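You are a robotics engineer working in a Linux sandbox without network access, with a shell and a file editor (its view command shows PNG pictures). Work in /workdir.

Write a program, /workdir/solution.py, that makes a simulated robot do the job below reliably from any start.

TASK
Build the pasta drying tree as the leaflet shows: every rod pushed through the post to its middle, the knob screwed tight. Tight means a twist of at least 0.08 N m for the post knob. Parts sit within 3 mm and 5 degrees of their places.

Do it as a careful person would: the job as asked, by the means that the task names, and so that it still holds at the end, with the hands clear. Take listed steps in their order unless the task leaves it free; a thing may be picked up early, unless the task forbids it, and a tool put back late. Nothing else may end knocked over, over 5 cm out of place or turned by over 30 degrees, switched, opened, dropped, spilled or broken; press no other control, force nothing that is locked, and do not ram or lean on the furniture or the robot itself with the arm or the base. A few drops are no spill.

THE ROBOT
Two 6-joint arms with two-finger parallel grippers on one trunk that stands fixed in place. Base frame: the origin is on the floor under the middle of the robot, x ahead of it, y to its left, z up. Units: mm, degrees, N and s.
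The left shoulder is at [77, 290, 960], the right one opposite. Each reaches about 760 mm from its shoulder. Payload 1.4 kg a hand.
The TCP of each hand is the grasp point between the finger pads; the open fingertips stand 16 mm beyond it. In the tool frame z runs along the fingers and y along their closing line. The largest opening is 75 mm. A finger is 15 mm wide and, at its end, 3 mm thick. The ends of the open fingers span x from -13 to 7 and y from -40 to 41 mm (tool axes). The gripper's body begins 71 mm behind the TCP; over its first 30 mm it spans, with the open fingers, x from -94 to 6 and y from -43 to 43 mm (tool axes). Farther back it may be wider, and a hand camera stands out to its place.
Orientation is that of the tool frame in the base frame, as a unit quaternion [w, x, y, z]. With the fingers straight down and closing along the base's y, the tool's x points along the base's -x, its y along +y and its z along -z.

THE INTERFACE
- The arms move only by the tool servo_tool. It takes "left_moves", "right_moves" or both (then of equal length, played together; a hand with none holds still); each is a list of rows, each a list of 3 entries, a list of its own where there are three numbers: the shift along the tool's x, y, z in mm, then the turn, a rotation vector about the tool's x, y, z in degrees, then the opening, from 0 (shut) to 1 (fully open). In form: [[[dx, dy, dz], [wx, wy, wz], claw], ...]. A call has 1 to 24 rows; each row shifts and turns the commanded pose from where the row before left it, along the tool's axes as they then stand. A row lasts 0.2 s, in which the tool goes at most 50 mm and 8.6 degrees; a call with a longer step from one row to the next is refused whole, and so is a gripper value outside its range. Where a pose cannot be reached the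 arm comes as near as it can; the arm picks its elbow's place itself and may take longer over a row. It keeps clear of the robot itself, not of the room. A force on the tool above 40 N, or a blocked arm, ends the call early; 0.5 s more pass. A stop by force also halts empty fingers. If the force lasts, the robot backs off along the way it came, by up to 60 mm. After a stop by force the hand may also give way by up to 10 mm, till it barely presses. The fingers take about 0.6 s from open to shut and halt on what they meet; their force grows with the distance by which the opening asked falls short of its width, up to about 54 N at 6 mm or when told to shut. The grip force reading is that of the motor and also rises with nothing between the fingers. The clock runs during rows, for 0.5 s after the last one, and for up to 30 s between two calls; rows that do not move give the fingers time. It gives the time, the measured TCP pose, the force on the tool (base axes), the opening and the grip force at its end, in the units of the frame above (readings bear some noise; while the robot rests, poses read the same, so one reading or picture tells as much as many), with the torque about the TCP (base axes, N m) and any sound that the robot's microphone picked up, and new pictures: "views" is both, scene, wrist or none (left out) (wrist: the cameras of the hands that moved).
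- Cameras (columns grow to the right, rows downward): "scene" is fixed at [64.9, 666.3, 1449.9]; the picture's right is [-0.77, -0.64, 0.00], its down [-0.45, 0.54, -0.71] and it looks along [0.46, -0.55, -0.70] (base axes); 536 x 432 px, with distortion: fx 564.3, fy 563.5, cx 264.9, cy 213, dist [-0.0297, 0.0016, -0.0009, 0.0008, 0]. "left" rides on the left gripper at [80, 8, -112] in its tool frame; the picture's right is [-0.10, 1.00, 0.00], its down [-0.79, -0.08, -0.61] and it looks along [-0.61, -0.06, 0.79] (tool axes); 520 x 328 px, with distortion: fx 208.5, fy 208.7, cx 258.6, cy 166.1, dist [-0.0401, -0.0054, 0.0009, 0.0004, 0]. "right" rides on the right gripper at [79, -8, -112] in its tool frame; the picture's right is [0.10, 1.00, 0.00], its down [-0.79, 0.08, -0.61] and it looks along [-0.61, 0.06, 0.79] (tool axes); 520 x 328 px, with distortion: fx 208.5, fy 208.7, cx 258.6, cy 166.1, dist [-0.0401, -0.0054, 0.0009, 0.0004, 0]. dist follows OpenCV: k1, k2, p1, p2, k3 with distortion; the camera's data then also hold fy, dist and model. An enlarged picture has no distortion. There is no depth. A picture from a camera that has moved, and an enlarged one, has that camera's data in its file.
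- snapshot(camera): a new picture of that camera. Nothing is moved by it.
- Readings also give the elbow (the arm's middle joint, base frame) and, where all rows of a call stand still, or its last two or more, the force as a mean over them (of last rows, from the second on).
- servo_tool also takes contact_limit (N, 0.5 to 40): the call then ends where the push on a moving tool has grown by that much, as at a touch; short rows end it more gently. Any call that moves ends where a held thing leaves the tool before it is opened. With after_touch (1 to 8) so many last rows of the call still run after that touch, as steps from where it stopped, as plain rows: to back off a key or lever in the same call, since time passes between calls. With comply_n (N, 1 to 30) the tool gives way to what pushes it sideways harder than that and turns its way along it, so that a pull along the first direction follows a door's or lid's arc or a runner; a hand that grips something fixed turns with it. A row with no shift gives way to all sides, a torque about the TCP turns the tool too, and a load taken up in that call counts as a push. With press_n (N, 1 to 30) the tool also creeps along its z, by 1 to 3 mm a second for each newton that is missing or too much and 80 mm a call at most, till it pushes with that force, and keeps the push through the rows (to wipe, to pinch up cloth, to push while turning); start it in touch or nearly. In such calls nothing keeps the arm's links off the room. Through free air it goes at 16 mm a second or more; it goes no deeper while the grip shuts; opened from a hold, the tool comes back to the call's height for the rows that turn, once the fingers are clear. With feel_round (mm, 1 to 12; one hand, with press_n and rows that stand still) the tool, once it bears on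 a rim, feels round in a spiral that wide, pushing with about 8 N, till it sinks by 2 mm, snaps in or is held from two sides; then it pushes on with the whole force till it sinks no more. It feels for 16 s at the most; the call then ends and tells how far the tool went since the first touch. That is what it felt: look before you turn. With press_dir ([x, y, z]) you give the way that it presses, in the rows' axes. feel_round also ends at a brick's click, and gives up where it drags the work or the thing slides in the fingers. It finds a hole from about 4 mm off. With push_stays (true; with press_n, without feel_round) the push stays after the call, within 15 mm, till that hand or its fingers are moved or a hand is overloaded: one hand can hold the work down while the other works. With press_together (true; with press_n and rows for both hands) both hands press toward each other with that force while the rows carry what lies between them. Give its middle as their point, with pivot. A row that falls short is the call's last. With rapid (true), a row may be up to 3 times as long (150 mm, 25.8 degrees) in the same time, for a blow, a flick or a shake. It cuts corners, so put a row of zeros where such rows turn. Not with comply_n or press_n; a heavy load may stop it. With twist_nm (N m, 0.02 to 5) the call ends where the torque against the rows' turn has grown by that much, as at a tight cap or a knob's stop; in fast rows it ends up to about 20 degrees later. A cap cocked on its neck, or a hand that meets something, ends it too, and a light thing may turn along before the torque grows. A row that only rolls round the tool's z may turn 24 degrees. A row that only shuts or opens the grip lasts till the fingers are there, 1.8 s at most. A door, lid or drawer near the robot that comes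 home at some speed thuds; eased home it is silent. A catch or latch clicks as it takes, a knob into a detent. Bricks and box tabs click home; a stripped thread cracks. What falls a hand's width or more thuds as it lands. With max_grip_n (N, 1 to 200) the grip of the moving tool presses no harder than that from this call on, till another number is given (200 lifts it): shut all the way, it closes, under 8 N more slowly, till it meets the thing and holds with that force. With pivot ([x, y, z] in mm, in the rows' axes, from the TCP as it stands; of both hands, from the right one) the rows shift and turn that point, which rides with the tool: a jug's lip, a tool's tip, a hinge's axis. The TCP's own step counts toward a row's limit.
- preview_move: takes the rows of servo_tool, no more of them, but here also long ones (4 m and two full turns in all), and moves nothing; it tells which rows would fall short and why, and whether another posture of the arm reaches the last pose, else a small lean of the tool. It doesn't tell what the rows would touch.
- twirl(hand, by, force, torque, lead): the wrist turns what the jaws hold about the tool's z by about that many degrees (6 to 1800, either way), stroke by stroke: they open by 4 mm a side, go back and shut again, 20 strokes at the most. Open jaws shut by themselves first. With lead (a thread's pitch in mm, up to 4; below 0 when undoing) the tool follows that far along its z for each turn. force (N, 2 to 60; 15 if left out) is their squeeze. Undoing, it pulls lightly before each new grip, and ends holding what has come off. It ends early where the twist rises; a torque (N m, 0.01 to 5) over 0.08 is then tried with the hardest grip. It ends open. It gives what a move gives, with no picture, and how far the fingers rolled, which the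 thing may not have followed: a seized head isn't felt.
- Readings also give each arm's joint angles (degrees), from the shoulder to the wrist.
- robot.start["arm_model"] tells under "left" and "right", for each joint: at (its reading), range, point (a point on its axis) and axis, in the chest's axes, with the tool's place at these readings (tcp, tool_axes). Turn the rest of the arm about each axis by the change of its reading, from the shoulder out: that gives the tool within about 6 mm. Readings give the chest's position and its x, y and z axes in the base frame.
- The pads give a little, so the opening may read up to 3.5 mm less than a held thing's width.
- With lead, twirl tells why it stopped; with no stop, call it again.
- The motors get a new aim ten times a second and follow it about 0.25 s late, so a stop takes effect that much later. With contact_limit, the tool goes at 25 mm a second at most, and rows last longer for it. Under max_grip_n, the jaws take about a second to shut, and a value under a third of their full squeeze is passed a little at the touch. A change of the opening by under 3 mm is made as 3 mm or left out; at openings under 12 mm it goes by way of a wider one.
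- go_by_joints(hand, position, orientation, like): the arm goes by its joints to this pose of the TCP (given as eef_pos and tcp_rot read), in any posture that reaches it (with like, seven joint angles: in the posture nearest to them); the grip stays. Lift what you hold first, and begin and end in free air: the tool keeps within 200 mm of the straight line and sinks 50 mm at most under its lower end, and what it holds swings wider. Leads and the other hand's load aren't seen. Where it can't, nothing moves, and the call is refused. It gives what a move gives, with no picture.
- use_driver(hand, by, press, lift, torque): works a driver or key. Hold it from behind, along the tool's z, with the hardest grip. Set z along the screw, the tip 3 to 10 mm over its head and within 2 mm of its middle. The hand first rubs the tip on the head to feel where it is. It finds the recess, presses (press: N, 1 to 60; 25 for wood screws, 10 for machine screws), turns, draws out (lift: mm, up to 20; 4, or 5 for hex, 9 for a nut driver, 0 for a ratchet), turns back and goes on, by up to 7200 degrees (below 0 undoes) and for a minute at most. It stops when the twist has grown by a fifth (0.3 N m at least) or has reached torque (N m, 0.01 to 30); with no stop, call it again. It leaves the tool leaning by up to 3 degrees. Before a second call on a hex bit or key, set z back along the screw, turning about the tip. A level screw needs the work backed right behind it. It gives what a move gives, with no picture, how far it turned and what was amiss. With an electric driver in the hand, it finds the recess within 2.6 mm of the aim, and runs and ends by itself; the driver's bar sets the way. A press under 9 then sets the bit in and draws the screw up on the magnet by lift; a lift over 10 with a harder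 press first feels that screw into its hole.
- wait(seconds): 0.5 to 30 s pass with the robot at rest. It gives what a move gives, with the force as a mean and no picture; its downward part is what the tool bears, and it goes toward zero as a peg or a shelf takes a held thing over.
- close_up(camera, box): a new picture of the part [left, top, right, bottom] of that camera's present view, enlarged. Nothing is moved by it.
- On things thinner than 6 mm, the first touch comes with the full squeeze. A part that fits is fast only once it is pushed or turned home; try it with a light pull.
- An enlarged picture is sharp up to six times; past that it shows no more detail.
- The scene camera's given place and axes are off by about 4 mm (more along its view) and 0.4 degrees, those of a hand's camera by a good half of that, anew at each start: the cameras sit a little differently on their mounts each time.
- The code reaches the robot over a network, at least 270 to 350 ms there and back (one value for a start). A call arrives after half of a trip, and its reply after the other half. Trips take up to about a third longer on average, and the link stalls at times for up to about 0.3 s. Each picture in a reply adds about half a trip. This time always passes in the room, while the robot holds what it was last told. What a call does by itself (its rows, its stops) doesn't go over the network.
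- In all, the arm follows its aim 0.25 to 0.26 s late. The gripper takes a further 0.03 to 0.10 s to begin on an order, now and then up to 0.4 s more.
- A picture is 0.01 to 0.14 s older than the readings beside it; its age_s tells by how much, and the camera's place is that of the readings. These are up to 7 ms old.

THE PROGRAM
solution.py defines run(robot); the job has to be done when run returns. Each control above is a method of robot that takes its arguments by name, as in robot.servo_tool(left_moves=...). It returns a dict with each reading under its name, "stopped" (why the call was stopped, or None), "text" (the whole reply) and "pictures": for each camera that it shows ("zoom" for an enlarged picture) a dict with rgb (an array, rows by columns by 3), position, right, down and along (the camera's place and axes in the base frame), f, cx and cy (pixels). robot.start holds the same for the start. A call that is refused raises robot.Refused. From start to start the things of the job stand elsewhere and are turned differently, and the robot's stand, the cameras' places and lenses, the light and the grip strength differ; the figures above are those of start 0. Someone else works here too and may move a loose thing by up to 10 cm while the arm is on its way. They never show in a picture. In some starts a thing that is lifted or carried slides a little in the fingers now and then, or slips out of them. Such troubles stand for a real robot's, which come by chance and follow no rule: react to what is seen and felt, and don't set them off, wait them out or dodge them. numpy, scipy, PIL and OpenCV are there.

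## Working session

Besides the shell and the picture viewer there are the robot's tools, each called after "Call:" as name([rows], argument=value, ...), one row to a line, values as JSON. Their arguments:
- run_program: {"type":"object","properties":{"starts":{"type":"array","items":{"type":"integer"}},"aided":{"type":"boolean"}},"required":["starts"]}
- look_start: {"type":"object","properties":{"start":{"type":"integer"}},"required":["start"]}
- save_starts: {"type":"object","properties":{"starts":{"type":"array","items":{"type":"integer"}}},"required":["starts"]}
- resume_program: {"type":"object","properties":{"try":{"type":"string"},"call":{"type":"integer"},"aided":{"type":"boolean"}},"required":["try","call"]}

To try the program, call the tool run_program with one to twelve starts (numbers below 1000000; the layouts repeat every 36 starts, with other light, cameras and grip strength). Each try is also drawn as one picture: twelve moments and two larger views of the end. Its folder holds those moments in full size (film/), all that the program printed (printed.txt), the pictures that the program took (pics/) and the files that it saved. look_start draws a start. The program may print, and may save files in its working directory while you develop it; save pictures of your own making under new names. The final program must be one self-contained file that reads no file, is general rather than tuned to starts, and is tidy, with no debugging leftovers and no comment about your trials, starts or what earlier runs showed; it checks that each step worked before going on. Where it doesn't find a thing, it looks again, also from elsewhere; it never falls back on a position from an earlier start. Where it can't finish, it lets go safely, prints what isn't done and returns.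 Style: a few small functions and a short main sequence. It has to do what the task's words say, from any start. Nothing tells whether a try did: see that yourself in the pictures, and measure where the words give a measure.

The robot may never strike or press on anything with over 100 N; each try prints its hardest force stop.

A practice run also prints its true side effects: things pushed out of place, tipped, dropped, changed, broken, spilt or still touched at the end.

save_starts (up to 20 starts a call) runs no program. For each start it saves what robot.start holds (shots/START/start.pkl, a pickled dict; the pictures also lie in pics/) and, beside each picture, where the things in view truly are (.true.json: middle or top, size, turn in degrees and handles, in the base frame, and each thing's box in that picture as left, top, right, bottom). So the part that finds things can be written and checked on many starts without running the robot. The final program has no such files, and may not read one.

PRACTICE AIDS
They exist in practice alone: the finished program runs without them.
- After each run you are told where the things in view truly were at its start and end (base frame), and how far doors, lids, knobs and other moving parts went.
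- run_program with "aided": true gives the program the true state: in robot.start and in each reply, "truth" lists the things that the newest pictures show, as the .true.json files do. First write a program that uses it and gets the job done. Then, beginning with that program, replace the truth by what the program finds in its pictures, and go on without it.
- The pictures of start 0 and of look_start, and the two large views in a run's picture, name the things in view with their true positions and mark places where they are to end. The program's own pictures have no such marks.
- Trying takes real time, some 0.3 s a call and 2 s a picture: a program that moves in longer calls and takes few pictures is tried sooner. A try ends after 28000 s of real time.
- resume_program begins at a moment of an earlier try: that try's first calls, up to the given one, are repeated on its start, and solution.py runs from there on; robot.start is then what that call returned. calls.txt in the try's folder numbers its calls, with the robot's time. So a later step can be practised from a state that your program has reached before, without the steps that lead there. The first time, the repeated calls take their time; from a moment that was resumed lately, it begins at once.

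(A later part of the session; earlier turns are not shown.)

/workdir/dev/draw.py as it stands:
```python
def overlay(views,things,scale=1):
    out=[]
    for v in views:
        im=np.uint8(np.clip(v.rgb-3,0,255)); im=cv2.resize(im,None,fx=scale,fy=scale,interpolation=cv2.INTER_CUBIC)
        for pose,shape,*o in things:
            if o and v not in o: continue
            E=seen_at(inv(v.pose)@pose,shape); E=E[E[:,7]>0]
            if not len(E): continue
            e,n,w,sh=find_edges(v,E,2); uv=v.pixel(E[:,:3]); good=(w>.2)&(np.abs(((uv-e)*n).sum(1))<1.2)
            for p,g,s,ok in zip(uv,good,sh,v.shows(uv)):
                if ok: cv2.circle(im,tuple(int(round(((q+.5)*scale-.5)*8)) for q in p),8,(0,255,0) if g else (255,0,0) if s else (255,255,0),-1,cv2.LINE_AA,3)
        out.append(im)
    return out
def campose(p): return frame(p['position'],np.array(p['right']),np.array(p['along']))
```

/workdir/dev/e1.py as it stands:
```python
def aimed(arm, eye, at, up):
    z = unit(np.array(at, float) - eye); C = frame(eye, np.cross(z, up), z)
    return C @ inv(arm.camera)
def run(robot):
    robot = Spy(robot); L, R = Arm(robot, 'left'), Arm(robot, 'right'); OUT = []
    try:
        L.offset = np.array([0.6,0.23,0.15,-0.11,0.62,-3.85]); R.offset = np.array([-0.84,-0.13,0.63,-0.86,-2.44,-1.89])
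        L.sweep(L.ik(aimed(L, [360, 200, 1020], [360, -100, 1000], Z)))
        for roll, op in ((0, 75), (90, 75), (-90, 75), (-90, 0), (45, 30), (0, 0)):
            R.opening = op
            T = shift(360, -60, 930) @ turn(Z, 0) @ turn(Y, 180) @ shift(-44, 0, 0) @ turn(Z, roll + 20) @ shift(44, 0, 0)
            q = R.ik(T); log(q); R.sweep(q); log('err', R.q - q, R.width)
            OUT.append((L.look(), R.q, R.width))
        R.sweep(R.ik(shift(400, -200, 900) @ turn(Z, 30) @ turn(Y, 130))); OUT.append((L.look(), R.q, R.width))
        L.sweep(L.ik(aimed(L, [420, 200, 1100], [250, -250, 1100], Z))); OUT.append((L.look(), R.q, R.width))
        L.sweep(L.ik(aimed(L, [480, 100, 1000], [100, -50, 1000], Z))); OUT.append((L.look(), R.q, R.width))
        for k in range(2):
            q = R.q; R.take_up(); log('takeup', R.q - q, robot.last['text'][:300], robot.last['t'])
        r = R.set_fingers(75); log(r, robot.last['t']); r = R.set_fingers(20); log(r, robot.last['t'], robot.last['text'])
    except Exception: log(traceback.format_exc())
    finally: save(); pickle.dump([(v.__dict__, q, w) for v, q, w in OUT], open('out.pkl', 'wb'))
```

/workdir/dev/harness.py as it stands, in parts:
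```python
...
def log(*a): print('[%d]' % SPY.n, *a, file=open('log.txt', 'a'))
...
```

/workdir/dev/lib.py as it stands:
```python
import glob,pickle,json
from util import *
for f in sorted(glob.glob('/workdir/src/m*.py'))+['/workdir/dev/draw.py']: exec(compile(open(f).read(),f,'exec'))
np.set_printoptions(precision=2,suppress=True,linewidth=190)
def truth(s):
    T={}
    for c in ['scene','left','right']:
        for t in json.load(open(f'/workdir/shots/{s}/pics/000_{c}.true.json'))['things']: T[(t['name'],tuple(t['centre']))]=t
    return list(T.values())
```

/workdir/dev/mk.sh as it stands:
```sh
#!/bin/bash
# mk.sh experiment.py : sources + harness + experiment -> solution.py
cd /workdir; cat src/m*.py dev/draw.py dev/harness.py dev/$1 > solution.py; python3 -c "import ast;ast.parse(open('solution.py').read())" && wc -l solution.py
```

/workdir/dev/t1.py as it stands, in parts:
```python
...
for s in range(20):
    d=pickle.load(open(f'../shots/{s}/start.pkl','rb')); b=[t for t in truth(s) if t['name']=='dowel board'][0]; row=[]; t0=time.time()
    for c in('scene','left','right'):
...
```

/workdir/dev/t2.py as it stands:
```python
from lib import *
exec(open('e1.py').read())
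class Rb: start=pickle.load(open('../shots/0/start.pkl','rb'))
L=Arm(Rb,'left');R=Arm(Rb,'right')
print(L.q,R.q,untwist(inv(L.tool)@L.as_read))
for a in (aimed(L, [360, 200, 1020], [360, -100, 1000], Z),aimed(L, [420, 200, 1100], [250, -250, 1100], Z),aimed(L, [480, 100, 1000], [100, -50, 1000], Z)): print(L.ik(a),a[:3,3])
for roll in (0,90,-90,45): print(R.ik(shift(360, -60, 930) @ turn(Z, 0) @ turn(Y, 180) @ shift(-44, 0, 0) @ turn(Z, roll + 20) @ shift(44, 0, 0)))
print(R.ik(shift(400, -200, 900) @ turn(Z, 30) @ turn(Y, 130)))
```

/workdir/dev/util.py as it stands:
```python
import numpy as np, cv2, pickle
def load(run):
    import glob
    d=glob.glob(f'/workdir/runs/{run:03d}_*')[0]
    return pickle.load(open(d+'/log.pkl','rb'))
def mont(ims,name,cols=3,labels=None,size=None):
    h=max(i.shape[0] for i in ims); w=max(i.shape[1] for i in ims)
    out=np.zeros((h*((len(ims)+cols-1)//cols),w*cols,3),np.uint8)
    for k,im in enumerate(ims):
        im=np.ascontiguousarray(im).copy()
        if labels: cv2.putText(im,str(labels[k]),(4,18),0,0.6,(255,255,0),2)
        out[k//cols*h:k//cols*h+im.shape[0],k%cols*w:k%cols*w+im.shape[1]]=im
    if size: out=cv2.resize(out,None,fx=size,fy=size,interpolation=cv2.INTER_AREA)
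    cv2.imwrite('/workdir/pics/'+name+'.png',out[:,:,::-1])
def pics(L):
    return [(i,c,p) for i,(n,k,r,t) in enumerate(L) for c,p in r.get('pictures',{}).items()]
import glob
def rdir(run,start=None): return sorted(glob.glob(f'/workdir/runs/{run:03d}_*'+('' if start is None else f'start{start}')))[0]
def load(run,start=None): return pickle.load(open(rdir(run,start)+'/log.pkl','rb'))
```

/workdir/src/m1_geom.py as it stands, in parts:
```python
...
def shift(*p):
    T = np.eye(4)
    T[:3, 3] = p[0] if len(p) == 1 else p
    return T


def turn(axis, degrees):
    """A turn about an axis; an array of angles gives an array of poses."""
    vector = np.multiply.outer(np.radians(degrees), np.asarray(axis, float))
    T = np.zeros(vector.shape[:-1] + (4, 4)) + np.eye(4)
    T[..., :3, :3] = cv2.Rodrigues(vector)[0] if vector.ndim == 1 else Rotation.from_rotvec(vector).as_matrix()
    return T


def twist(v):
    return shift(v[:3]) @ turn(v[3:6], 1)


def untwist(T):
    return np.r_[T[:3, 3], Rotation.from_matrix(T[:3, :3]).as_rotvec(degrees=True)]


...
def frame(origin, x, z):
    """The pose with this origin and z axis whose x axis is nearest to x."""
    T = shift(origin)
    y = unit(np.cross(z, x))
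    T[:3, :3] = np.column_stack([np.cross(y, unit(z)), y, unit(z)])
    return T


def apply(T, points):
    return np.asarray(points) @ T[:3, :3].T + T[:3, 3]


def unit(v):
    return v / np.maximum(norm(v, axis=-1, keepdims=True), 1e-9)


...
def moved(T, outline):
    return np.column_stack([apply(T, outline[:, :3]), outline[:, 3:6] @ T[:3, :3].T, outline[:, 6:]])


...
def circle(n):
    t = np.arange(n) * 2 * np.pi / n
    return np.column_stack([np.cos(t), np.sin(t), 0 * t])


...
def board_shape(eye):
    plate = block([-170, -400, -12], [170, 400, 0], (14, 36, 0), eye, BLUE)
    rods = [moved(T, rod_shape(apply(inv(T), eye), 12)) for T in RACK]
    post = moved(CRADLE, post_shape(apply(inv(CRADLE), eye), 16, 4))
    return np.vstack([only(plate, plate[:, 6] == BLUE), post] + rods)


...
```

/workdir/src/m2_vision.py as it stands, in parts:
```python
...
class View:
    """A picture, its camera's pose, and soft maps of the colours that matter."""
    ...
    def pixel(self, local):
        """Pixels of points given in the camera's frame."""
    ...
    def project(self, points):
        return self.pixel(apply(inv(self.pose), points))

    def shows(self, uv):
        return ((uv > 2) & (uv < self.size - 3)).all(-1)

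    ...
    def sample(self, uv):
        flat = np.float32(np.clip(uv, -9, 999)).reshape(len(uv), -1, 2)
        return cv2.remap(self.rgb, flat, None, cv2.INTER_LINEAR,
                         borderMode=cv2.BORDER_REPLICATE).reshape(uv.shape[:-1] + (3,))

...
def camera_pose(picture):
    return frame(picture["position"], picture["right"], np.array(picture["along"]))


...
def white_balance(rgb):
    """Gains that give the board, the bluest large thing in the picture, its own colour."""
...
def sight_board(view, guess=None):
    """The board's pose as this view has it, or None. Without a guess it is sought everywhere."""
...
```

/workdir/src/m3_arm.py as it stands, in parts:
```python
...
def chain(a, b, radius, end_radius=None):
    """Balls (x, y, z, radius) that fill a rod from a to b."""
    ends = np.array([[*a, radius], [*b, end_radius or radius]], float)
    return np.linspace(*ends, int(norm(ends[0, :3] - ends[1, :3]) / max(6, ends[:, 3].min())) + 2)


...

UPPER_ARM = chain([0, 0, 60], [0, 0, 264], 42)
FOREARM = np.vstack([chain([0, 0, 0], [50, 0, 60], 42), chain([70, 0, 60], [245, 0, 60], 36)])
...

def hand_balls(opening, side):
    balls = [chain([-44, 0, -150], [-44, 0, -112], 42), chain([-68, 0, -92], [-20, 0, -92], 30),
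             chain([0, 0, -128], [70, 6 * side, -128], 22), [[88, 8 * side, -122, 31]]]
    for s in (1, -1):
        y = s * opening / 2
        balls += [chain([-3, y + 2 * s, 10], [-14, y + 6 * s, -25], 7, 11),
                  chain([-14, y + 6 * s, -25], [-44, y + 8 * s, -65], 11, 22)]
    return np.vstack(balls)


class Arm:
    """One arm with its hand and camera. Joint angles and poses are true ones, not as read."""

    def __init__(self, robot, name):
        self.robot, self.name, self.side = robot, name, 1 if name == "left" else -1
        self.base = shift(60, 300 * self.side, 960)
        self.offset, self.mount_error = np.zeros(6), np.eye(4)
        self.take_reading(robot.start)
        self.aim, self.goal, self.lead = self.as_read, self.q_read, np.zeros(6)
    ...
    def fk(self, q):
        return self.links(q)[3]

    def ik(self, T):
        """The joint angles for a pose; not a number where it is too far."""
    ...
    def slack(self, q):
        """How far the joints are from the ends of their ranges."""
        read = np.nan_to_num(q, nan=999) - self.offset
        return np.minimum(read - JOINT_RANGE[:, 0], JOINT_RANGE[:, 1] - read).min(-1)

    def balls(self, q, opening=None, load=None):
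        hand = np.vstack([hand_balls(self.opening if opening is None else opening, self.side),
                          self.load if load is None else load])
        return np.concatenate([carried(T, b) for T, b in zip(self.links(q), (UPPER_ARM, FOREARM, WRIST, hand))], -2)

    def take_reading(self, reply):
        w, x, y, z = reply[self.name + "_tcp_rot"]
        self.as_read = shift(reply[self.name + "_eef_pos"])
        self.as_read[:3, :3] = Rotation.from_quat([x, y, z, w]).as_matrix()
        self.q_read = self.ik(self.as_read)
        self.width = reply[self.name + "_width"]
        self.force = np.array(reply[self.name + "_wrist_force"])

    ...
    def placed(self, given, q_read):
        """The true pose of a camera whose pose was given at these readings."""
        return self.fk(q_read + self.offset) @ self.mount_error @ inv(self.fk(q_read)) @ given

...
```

```bash
cd /workdir; python3 - <<'E'
s=open('dev/e1.py').read()
s=s.replace('''    z = unit(np.array(at, float) - eye); C = frame(eye, np.cross(z, up), z)
    return C @ inv(arm.camera)''','''    z = unit(np.array(at, float) - eye); C = frame(eye, np.cross(z, up), z)
    return max((C @ turn(Z, a) @ inv(arm.camera) for a in range(0, 360, 10)), key=lambda T: arm.slack(arm.ik(T)))''').replace('(0, 75), (90, 75), (-90, 75), (-90, 0), (45, 30), (0, 0)','(0, 75), (55, 75), (-60, 75), (-110, 75), (-110, 0), (0, 0)').replace('[480, 100, 1000]','[420, 200, 1000]')
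open('dev/e1.py','w').write(s)
E
dev/mk.sh e1.py; cd dev; sed -i 's/\[480, 100, 1000\]/[420, 200, 1000]/' t2.py; python3 t2.py
```

```text
633 solution.py
[30.4  15.07 81.42 83.13 89.56 30.29] [39.3   7.38 87.61 84.79 90.47 38.95] [ 0. -0.  0.  0.  0.  0.]
[ 28.54  -5.39 114.85  29.58  55.97 -53.19] [ 361.63   63.26 1005.64]
[ 20.44 -20.36 139.79 -19.44  37.46 -84.42] [ 376.44   69.58 1098.79]
[  4.26  20.49 117.91 101.29  12.06 133.3 ] [315.02 111.2  998.79]
[34.9  33.93 71.82 74.25 90.   54.9 ]
[ 34.9   33.93  71.82  74.25  90.   144.9 ]
[ 34.9   33.93  71.82  74.25  90.   -35.1 ]
[34.9  33.93 71.82 74.25 90.   99.9 ]
[ 11.23  -6.72 142.17  -3.9   75.73 -12.33]
```

```bash
cd /workdir; sed -i '/\[100, -50, 1000\]/d; s/shift(360, -60, 930)/shift(380, -130, 900)/; s/\[360, 200, 1020\], \[360, -100, 1000\]/[340, 200, 1000], [380, -130, 990]/' dev/e1.py; dev/mk.sh e1.py
```

```text
632 solution.py
```

Call:
run_program(starts=[0], aided=true)

```text
start 0: the program ran to its end; ended at 49 s after 23 calls; force stops 0; side effects: none; picture: runs/008_start0/film.png
truly, at the start (base frame, mm): lower foot middle [411.0, 28.0, 764.0], turned 4.0 degrees; cross foot middle [450.0, 241.0, 764.0], turned 10.0 degrees; drilled post middle [622.0, 46.0, 774.0], turned -138.0 degrees; drying rod middle [488.0, 398.0, 765.0], turned -1.0 degrees; drying rod middle [487.0, 358.0, 765.0], turned -1.0 degrees; drying rod middle [487.0, 318.0, 765.0], turned -1.0 degrees; drying rod middle [482.0, -152.0, 765.0], turned -1.0 degrees; drying rod middle [481.0, -192.0, 765.0], turned -1.0 degrees; drying rod middle [481.0, -232.0, 765.0], turned -1.0 degrees; drying rod middle [480.0, -272.0, 765.0], turned -1.0 degrees; drying rod middle [480.0, -312.0,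 765.0], turned -1.0 degrees; post knob middle [397.0, -80.0, 771.0], turned 164.0 degrees; dowel board middle [484.0, 43.0, 757.0], turned -91.0 degrees
truly, at the end (base frame, mm): lower foot middle [411.0, 28.0, 764.0], turned 4.0 degrees; cross foot middle [450.0, 241.0, 764.0], turned 10.0 degrees; drilled post middle [622.0, 46.0, 774.0], turned -138.0 degrees; drying rod middle [488.0, 398.0, 765.0], turned -1.0 degrees; drying rod middle [487.0, 358.0, 765.0], turned -1.0 degrees; drying rod middle [487.0, 318.0, 765.0], turned -1.0 degrees; drying rod middle [482.0, -152.0, 765.0], turned -1.0 degrees; drying rod middle [481.0, -192.0, 765.0], turned -1.0 degrees; drying rod middle [481.0, -232.0, 765.0], turned -1.0 degrees; drying rod middle [480.0, -272.0, 765.0], turned -1.0 degrees; drying rod middle [480.0, -312.0, 765.0], turned -1.0 degrees; post knob middle [397.0, -80.0, 771.0], turned 164.0 degrees; dowel board middle [484.0, 43.0, 757.0], turned -91.0 degrees
```

```bash
cd /workdir/dev; cat ../runs/008_start0/log.txt; cat > t3.py <<'E'
from lib import *
class Rb: start=pickle.load(open('../shots/0/start.pkl','rb'))
R=Arm(Rb,'right'); ims=[]
for d,q,w in pickle.load(open('../runs/008_start0/out.pkl','rb')):
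    v=View.__new__(View); v.__dict__=d; im=cv2.resize(np.uint8(np.clip((v.rgb-3)*1.6,0,255)),None,fx=2,fy=2,interpolation=cv2.INTER_CUBIC)
    B=R.balls(q,w); loc=apply(inv(v.pose),B[:,:3]); m=np.zeros(im.shape[:2],np.uint8)
    u=unit(np.random.randn(200,3))
    for b,l in zip(B,loc):
        if l[2]>50: cv2.fillConvexPoly(m,cv2.convexHull(np.int32(2*v.project(b[:3]+b[3]*u))),255)
    cv2.drawContours(im,cv2.findContours(m,cv2.RETR_LIST,1)[0],-1,(255,255,0),1)
    ims.append(im[:,200:840] if len(ims)<6 else im[:,200:840])
mont(ims[:6],'a',3); mont(ims[6:],'b',2)
E
python3 t3.py
```

```text
[1] [25.03 30.49 84.05 65.46 90.   45.03]
[2] err [-0.02  0.62 -0.65  0.51  0.06  0.04] 74.9
[3] [ 25.03  30.49  84.05  65.46  90.   100.03]
[4] err [-0.08  0.77 -0.75 -0.2   0.07  0.39] 74.9
[5] [ 25.03  30.49  84.05  65.46  90.   -14.97]
[7] err [-0.21  0.68 -0.48 -0.61  0.22  0.05] 74.9
[8] [ 25.03  30.49  84.05  65.46  90.   -64.97]
[9] err [-0.21  0.74 -0.56 -0.62  0.31  0.04] 74.9
[10] [ 25.03  30.49  84.05  65.46  90.   -64.97]
[11] err [-0.21  0.74 -0.54 -0.54  0.35 -0.29] 0.0
[12] [25.03 30.49 84.05 65.46 90.   45.03]
[14] err [-0.36  0.68 -0.45 -0.51  0.2  -0.31] 0.0
[20] takeup [ 0.06 -0.    0.1  -0.12  0.09  0.15] t: 44.3
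left_eef_pos: [372.1, 74.6, 1099.8]
left_tcp_rot: [0.478, 0.745, 0.419, -0.203]
left_wrist_force: [-1.3, -0.3, -1.7]
left_moment: [0.01, -0.02, 0.03]
left_width: 74.9
left_grip_force: 0.0
left_joint angles: [19.8, -6.3, 0.0, 100.7, 45.2, 37.1, -80.7]
left_elbow: [51.2, 303.0, 1222.2]
right_e 44.3
[21] takeup [-0.01  0.01 -0.02  0.03 -0.05 -0.11] t: 45.3
left_eef_pos: [372.1, 74.7, 1099.9]
left_tcp_rot: [0.479, 0.744, 0.419, -0.203]
left_wrist_force: [0.0, -0.4, -1.0]
left_moment: [0.0, 0.01, 0.04]
left_width: 74.9
left_grip_force: 0.0
left_joint angles: [19.8, -6.3, 0.0, 100.7, 45.2, 37.1, -80.7]
left_elbow: [51.2, 303.0, 1222.2]
right_eef_ 45.3
[22] 74.9 47.2
[23] 20.0 49.1 t: 49.1
left_eef_pos: [372.2, 75.0, 1100.4]
left_tcp_rot: [0.479, 0.744, 0.419, -0.203]
left_wrist_force: [0.6, -0.8, -1.7]
left_mean force: [-0.25, -0.55, -1.16]
left_moment: [0.0, -0.01, 0.04]
left_width: 74.9
left_grip_force: 0.0
left_joint angles: [19.8, -6.3, 0.0, 100.7, 45.2, 37.1, -80.7]
left_elbow: [51.2, 303.0, 1222.2]
right_eef_pos: [400.9, -201.5, 902.2]
right_tcp_rot: [0.406, -0.218, 0.882, 0.1]
right_wrist_force: [-0.1, 0.2, -0.4]
right_mean force: [-0.29, 0.25, 0.12]
right_moment: [-0.01, -0.01, -0.04]
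right_width: 20.0
right_grip_force: 0.0
right_joint angles: [11.8, -7.0, 0.0, 141.5, -2.8, 78.0, -10.6]
right_elbow: [47.8, -302.1, 1222.0]
right joints allow a turn about the tool's z of: [130.0, -110.0]
chest position: [-0.0, -0.1, 960.2]
chest axes: [[1.0, 0.0, 0.0], [0.0, 1.0, 0.0], [0.0, 0.0, 1.0]]
```

View /workdir/pics/a.png

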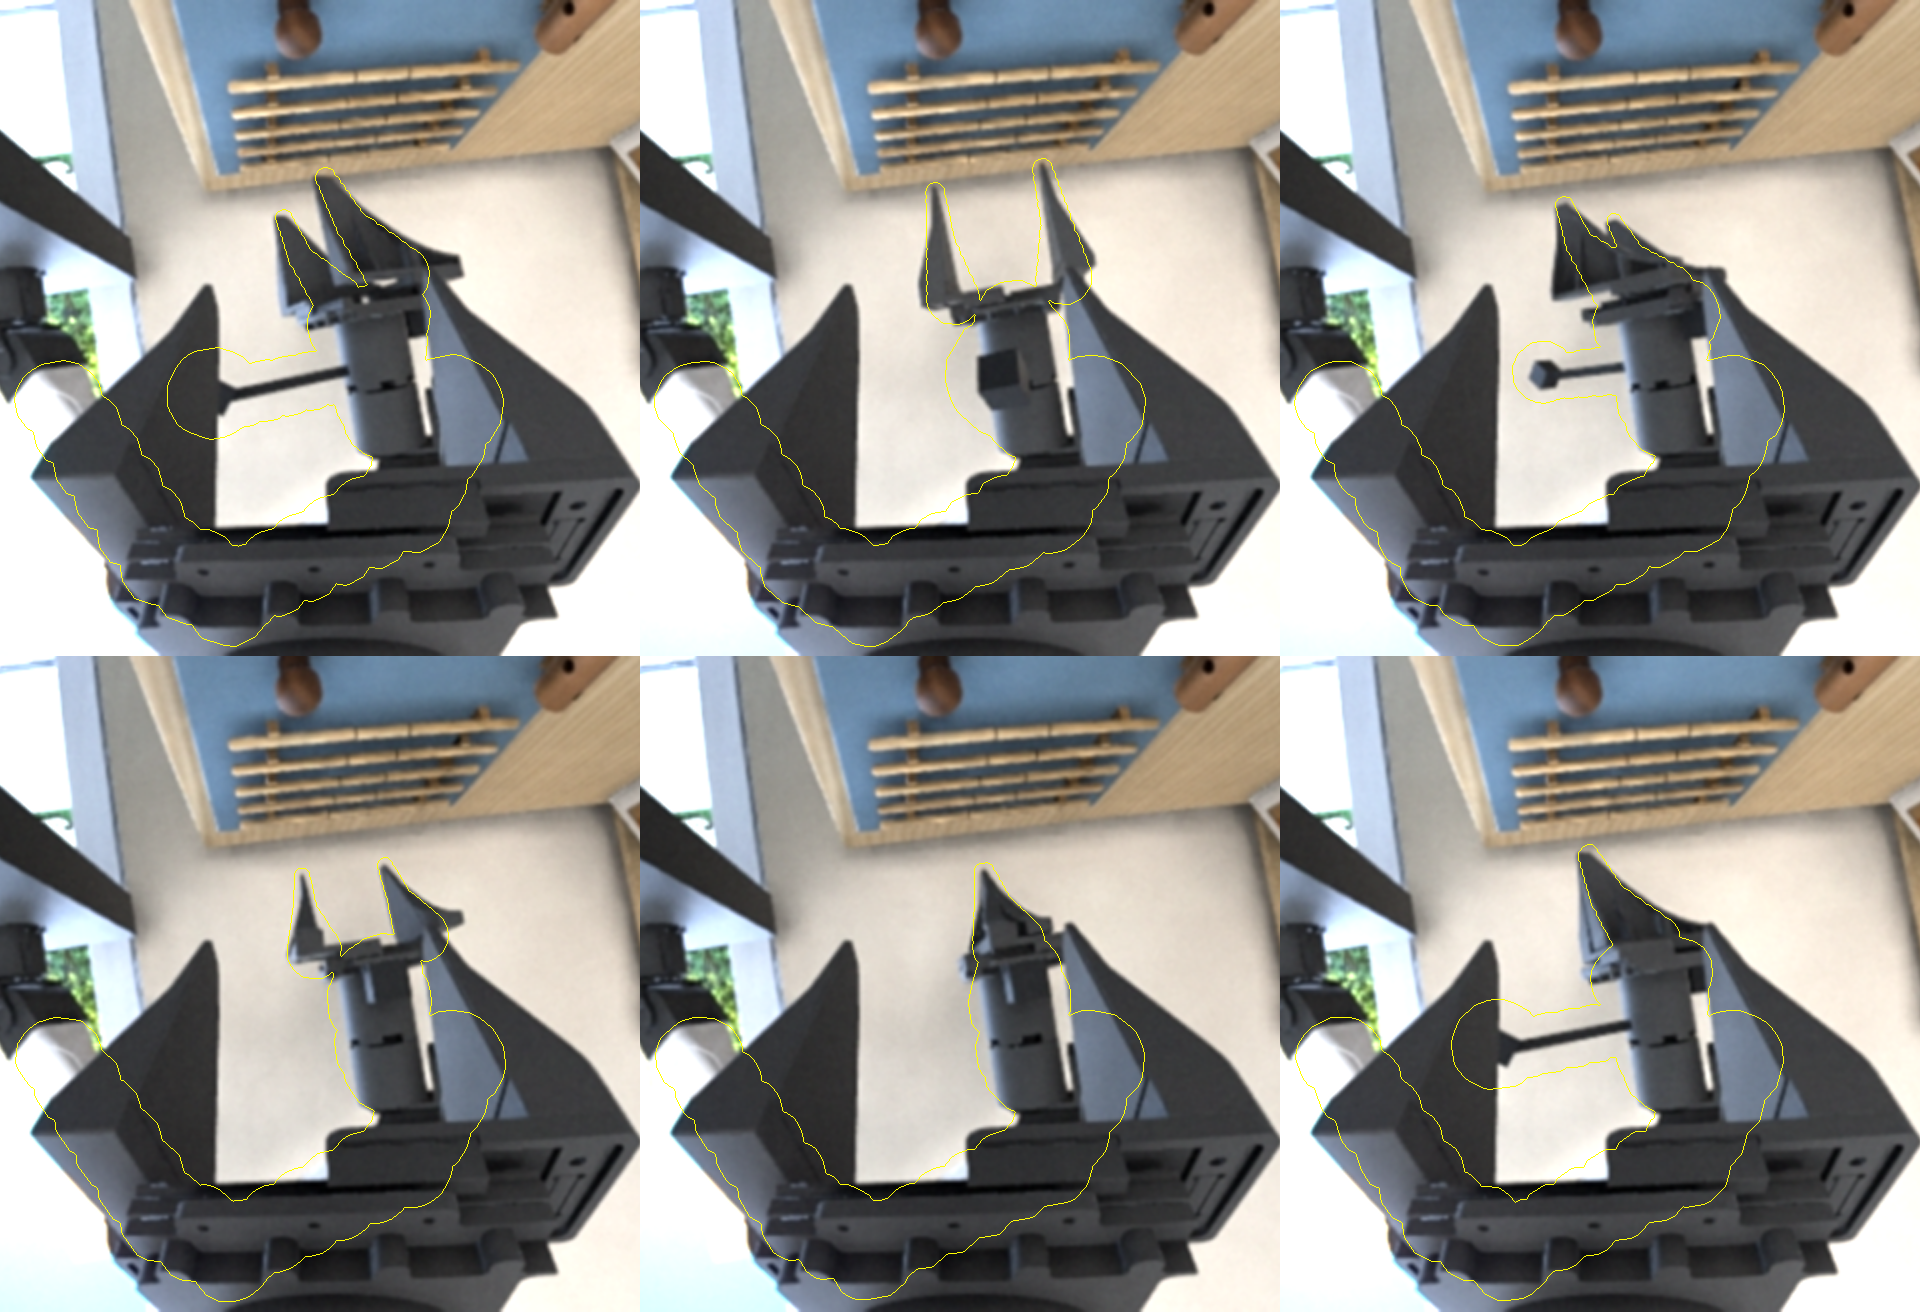

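```bash
cd /workdir; python3 - <<'E'
s=open('src/m3_arm.py').read()
a=s.index('def hand_balls'); b=s.index('class Arm')
s=s[:a]+'''def hand_balls(opening, side):
    balls = [chain([-44, 0, -160], [-44, 0, -105], 34), chain([0, 0, -126], [70, 6 * side, -122], 12),
             [[86, 8 * side, -120, 22]]]
    for s in (1, -1):
        y = s * opening / 2
        balls += [chain([-74, 23 * s, -84], [-14, 23 * s, -84], 24),
                  chain([-3, y + 2 * s, 10], [-6, y + 7 * s, -58], 7, 13),
                  chain([-16, y + 4 * s, -12], [-46, y + 7 * s, -48], 9, 14),
                  chain([-30, y + 8 * s, -60], [-84, y + 5 * s, -66], 14)]
    return np.vstack(balls)


'''+s[b:]
s=s.replace('''UPPER_ARM =''','''def hand_pose(place, azimuth, pitch, roll=0):
    """The tool pointing that way and that far down; at no roll its camera hangs below it."""
    return shift(place) @ turn(Z, azimuth) @ turn(Y, 90 + pitch) @ turn(Z, roll)


UPPER_ARM =''')
open('src/m3_arm.py','w').write(s)
E
cd dev; python3 t3.py; cat > t4.py <<'E'
from lib import *
class Rb: start=pickle.load(open('../shots/0/start.pkl','rb'))
A=Arm(Rb,'left'); rng=np.random.default_rng(1)
v=A.wide; mask=np.zeros((328,520),bool); mask[225:,90:450]=1; mask[140:,120:205]=1; mask[140:,335:430]=1
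boards=[shift(x,y,752) for x in(326,529) for y in(-114,100)]
def cam(q,x): return A.fk(q+x[:6])@twist(x[6:12])@A.camera
def info(q,B):
    C=cam(q,np.zeros(12)); E=moved(B,board_shape(apply(inv(B),C[:3,3]))); E=E[E[:,7]>0]; loc=apply(inv(C),E[:,:3]); uv=v.pixel(loc)
    ok=v.shows(uv)&(loc[:,2]>20); E=E[ok]; uv=uv[ok]; E=E[~mask[uv[:,1].astype(int),uv[:,0].astype(int)]]
    if len(E)<110: return None
    def px(d): return v.pixel(apply(inv(C@twist(d)),E[:,:3]))
    uv=px(np.zeros(6)); t=unit(v.pixel(apply(inv(C),E[:,:3]+.1*E[:,3:6]))-uv); n=t[:,::-1]*[-1,1]
    J=np.array([((px(d)-uv)*n).sum(1)/1e-3 for d in 1e-3*np.eye(6)]).T
    cov=inv(J.T@J/1.5**2)+np.diag([1,1,1,.2,.2,.2])**2
    G=np.array([untwist(inv(C)@inv(B@shift(d[12],d[13],0)@turn(Z,d[14])@inv(B))@cam(q,d))/1e-3 for d in 1e-3*np.eye(15)]).T
    return G.T@inv(cov)@G
cands=[]
while len(cands)<300:
    c=[rng.integers(22,41)*10,rng.integers(0,40)*10,rng.integers(88,103)*10,rng.integers(-10,6)*10,rng.integers(5,12)*10,rng.integers(-11,12)*10]
    q=A.ik(hand_pose(c[:3],*c[3:]))
    if A.slack(q)<6 or not 30<q[4]<150: continue
    b=A.balls(q)[len(UPPER_ARM):]
    if (b[:,2]-b[:,3]).min()<850 or (b[:,0]+b[:,3]).max()>520 or (b[:,1]-b[:,3]).min()<-90: continue
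    h=b[-60:]
    if (h[:,0]-h[:,3]).min()<150: continue
    I=[info(q,B) for B in boards]
    if all(i is not None for i in I): cands.append((c,q,I))
work=[A.ik(hand_pose(*p)) for p in(([450,300,770],0,90),([400,0,780],-40,90),([600,100,780],-20,50),([400,60,950],0,45),([400,0,1050],-40,20))]
def cost(sel):
    t=0
    for k,B in enumerate(boards):
        P=inv(np.diag(1/np.r_[[1,1,1,3,3,3],[2.5]*3,[.25]*3,50,50,5]**2)+sum(c[2][k] for c in sel))
        for G in GS[k]: t+=np.trace(G@P@G.T)
    return np.sqrt(t/20)
GS=[[np.array([(apply(inv(B@shift(d[12],d[13],0)@turn(Z,d[14])),A.fk(q+d[:6])[:3,3])-apply(inv(B),A.fk(q)[:3,3]))/1e-3 for d in 1e-3*np.eye(15)]).T for q in work] for B in boards]
sel=[]
for k in range(9):
    sel.append(min((c for c in cands if not any(c is s for s in sel)),key=lambda c:cost(sel+[c]))); print(sel[-1][0],sel[-1][1].round(),cost(sel))
E
time python3 t4.py
```

```text
[np.int64(400), np.int64(100), np.int64(890), np.int64(-10), np.int64(60), np.int64(0)] [ 33.  14. 112.  26. 101.  20.] 8.113802388297161
[np.int64(390), np.int64(40), np.int64(910), np.int64(-40), np.int64(90), np.int64(-70)] [33. 39. 68. 73. 90. 63.] 4.249528241577929
[np.int64(280), np.int64(260), np.int64(990), np.int64(-90), np.int64(60), np.int64(10)] [  -2.  -13.  114.   80.   60. -102.] 3.0865503464829382
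[np.int64(330), np.int64(100), np.int64(990), np.int64(0), np.int64(50), np.int64(110)] [ 58.  -3. 118.  41. 123. -59.] 2.354521865557236
[np.int64(370), np.int64(340), np.int64(900), np.int64(-90), np.int64(50), np.int64(-70)] [-21.  31.  90.  75.  53. -47.] 2.0141351913743524
[np.int64(390), np.int64(250), np.int64(910), np.int64(-30), np.int64(50), np.int64(90)] [   9.  -15.  147.   10.   77. -106.] 1.8259515724226207
[np.int64(310), np.int64(30), np.int64(930), np.int64(50), np.int64(60), np.int64(10)] [ 54.  28.  82.  78. 119.  96.] 1.6684292645414112
[np.int64(320), np.int64(10), np.int64(880), np.int64(-90), np.int64(50), np.int64(0)] [ 40.  13. 118.  21.  60. -43.] 1.5480133579813025
[np.int64(280), np.int64(50), np.int64(920), np.int64(-30), np.int64(100), np.int64(-30)] [42. 31. 82. 78. 88. 42.] 1.4547836159077008
real	0m19.276s
user	0m19.377s
sys	0m0.060s
```

```bash
cd /workdir/dev; cat > t5.py <<'E'
from lib import *
ims=[]
for s in range(20):
    d=pickle.load(open(f'../shots/{s}/start.pkl','rb')); b=[t for t in truth(s) if t['name']=='dowel board'][0]
    p=d['pictures']['right']; v=View(p,campose(p),np.ones(3)); B=shift(*b['centre'][:2],752)@turn(Z,b['yaw']+90)
    f=sight_board(View(p,campose(p),white_balance(p['rgb'])),None); B=f.poses[0]
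    G=np.stack(np.meshgrid(np.arange(500,-300,-3),np.arange(0,-800,-3),-12,indexing='ij'),-1)[:,:,0]
    uv=v.project(apply(B,G)); im=np.uint8(np.clip(v.sample(uv)*v.shows(uv)[...,None],0,255)).copy()
    for y in(400,500,600): im[::4,y//3]=(255,0,0)
    cv2.putText(im,'%d %d'%(s,b['centre'][1]),(4,18),0,.6,(255,255,0),2); ims.append(im)
mont(ims,'a',5)
E
python3 t5.py
```

```text
(no output)
```

View /workdir/pics/a.png

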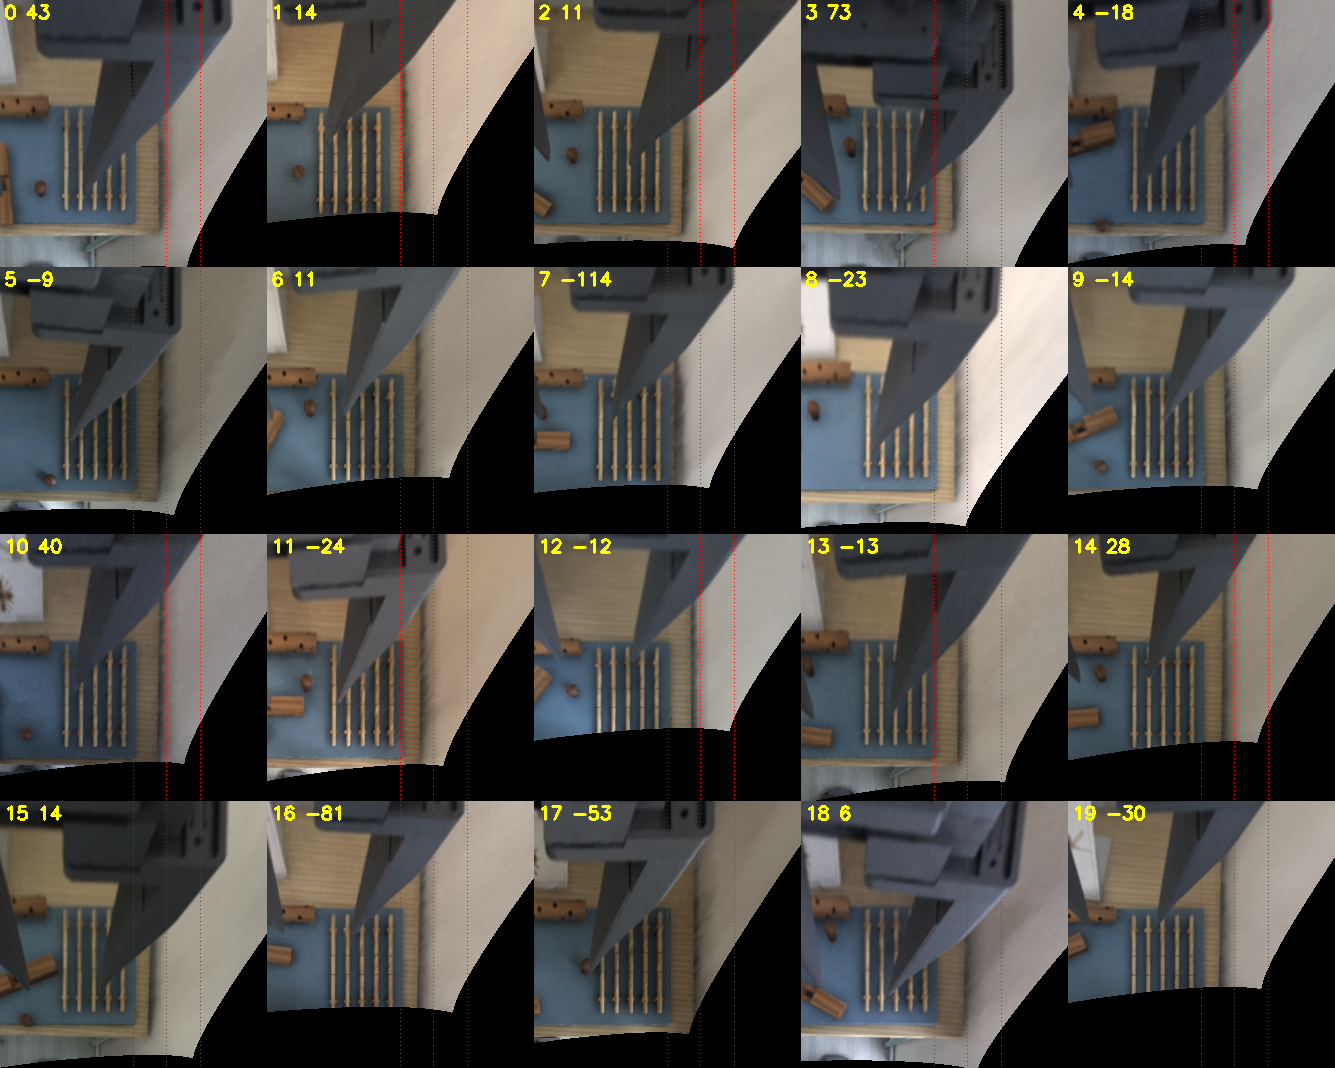

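```bash
cd /workdir/dev; sed -i 's/(b\[:,1\]-b\[:,3\]).min()<-90/(b[:,1]-b[:,3]).min()<-90 or (b[:,1]+b[:,3]).max()>375/; s/print(sel\[-1\]\[0\],/print([int(a) for a in sel[-1][0]],/; s/len(cands)<300/len(cands)<500/' t4.py; python3 t4.py
```

```text
[400, 100, 890, -10, 60, 0] [ 33.  14. 112.  26. 101.  20.] 8.113802388297161
[390, 40, 910, -40, 90, -70] [33. 39. 68. 73. 90. 63.] 4.249528241577929
[360, 170, 980, -100, 90, 40] [  31.    8.   96.   76.   90. -109.] 3.1058274829002843
[330, 220, 890, -60, 50, -40] [ -1.  -4. 135.  27.  56. -14.] 2.46266866248575
[270, 80, 960, 10, 50, 110] [ 70.   6. 114.  52. 129. -33.] 2.069649623298664
[380, 20, 880, -90, 50, 30] [ 34.  18. 112.  25.  58. -78.] 1.8558717370892448
[350, 90, 920, -80, 100, -60] [37. 37. 71. 80. 97. 17.] 1.7001443699447834
[370, 40, 880, -10, 50, -20] [ 44.  11. 122.  12. 111.  48.] 1.575764323063777
[380, 120, 890, -40, 50, 100] [  34.   -4.  145.   -1.   86. -104.] 1.4826612973317583
```

```bash
cd /workdir/dev; cat > t6.py <<'E'
from lib import *
L=load(5); P=[(i,c,p) for i,c,p in pics(L) if 15<=i<=32]
print([(i,c) for i,c,p in P])
P=[x for x in P if x[1]=='zoom']
mont([np.uint8(np.clip(p['rgb']*1.5,0,255)) for i,c,p in P],'a',3,[i for i,c,p in P])
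E
python3 t6.py
```

```text
[(15, 'right'), (16, 'zoom'), (17, 'zoom'), (20, 'right'), (21, 'zoom'), (22, 'zoom'), (25, 'right'), (26, 'zoom'), (27, 'zoom'), (30, 'right'), (31, 'zoom'), (32, 'zoom')]
```

View /workdir/pics/a.png

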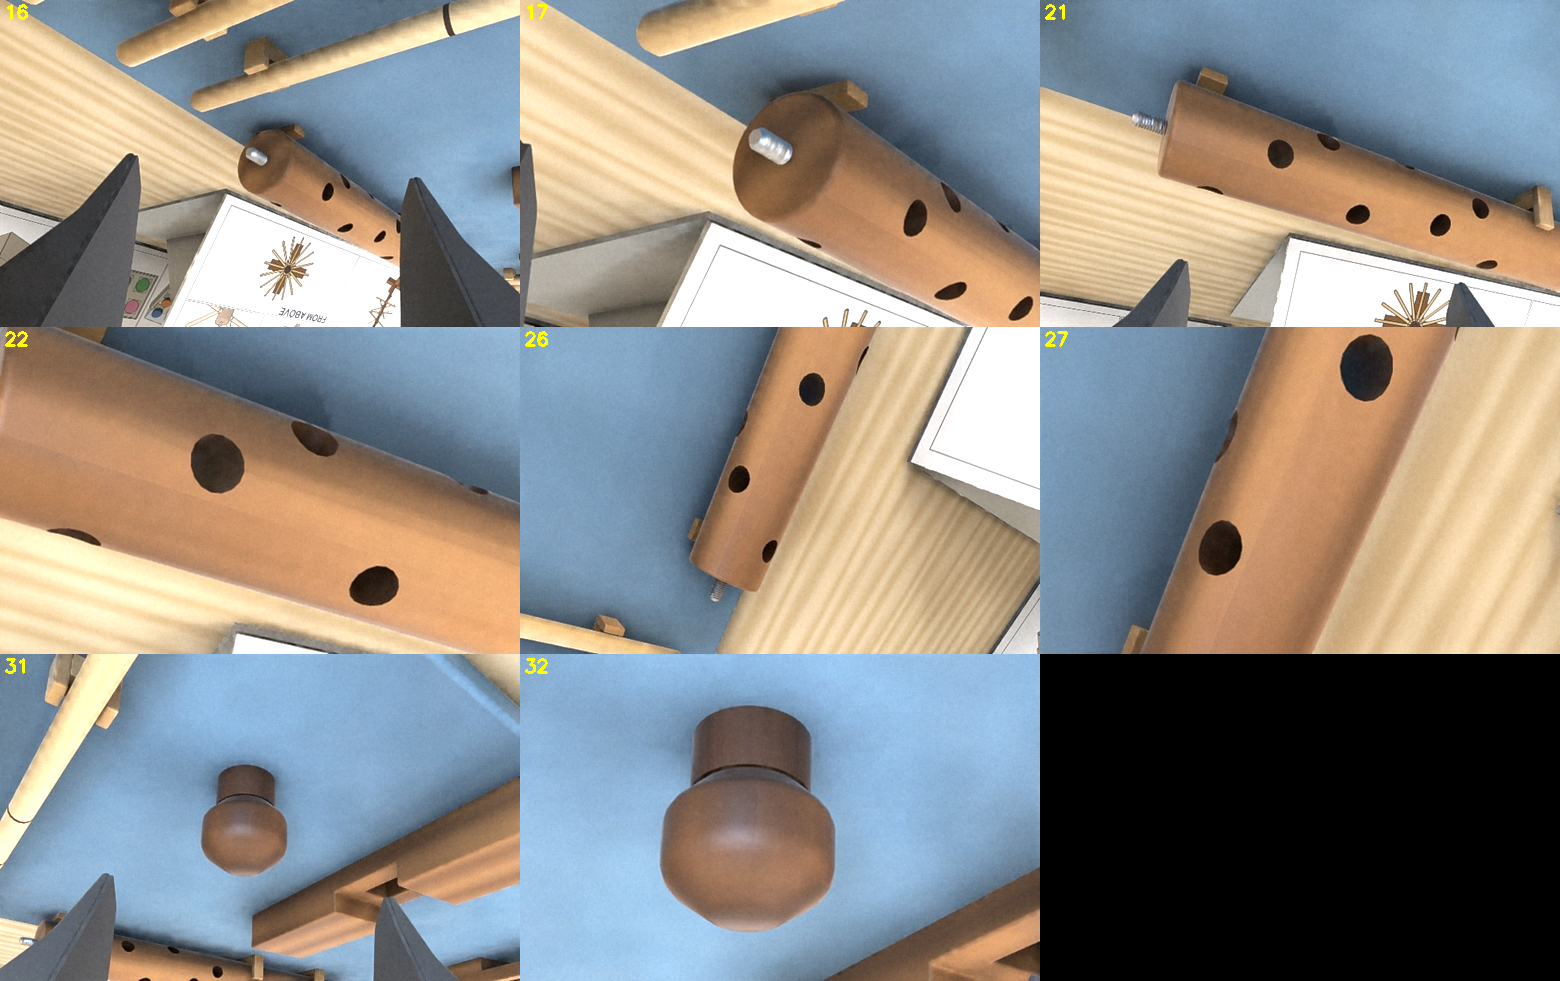

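```bash
cd /workdir/dev; cat > t7.py <<'E'
from lib import *
L=load(5); P={i:p for i,c,p in pics(L)}
class Rb: start=L[0][2]
A=Arm(Rb,'right'); A.offset=np.array([-0.84,-0.13,0.63,-0.86,-2.44,-1.89]); A.take_reading(L[30][2])
p=P[32]; v=View(p,A.placed(camera_pose(p),A.q_read),np.ones(3))
w=np.float32(np.log(v.rgb[...,0]/v.rgb[...,2])); w=cv2.resize(w,None,fx=4,fy=4,interpolation=cv2.INTER_CUBIC)
m=np.uint8(w>-.28); n,lab=cv2.connectedComponents(m); m=np.uint8(lab==lab[800,900]); c=max(cv2.findContours(m,0,1)[0],key=len)[::6,0]/4-.375
def mask(x):
    T=shift(x[0],x[1],752); neck=[(x[2],0),(x[2],x[3])]; head=[(x[4],x[5]),(x[6],x[7]),(x[6],x[8]),(x[9],x[10]),(x[11],38)]
    return [cv2.convexHull(np.float32(v.project(apply(T,np.vstack([r*circle(72)+z*Z for r,z in b]))))) for b in(neck,head)]
def res(x):
    H=mask(x); return [max(cv2.pointPolygonTest(h,tuple(map(float,q)),True) for h in H) for q in c]
x0=np.array([397,-80,12,13,11,14,17,21,29,13,34,6.])
s=least_squares(lambda x:np.r_[res(x),(x-x0)*.1],x0,diff_step=None,x_scale=1,loss='soft_l1',jac=lambda x:np.array([(np.r_[res(x+d),(x+d-x0)*.1]-np.r_[res(x),(x-x0)*.1])/.02 for d in .02*np.eye(12)]).T)
print(s.x,np.std(res(s.x)))
im=cv2.resize(np.uint8(np.clip(p['rgb']*1.6,0,255)),None,fx=3,fy=3,interpolation=cv2.INTER_CUBIC)
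for h in mask(s.x): cv2.polylines(im,[np.int32(h*3+1)],1,(255,255,0))
mont([im[100:900,350:1050]],'a',1)
E
python3 t7.py
```

```text
[399.3  -81.82  12.38  13.01  12.51  13.28  17.43  19.93  31.37   8.99  38.66   6.  ] 0.6435662822790271
```

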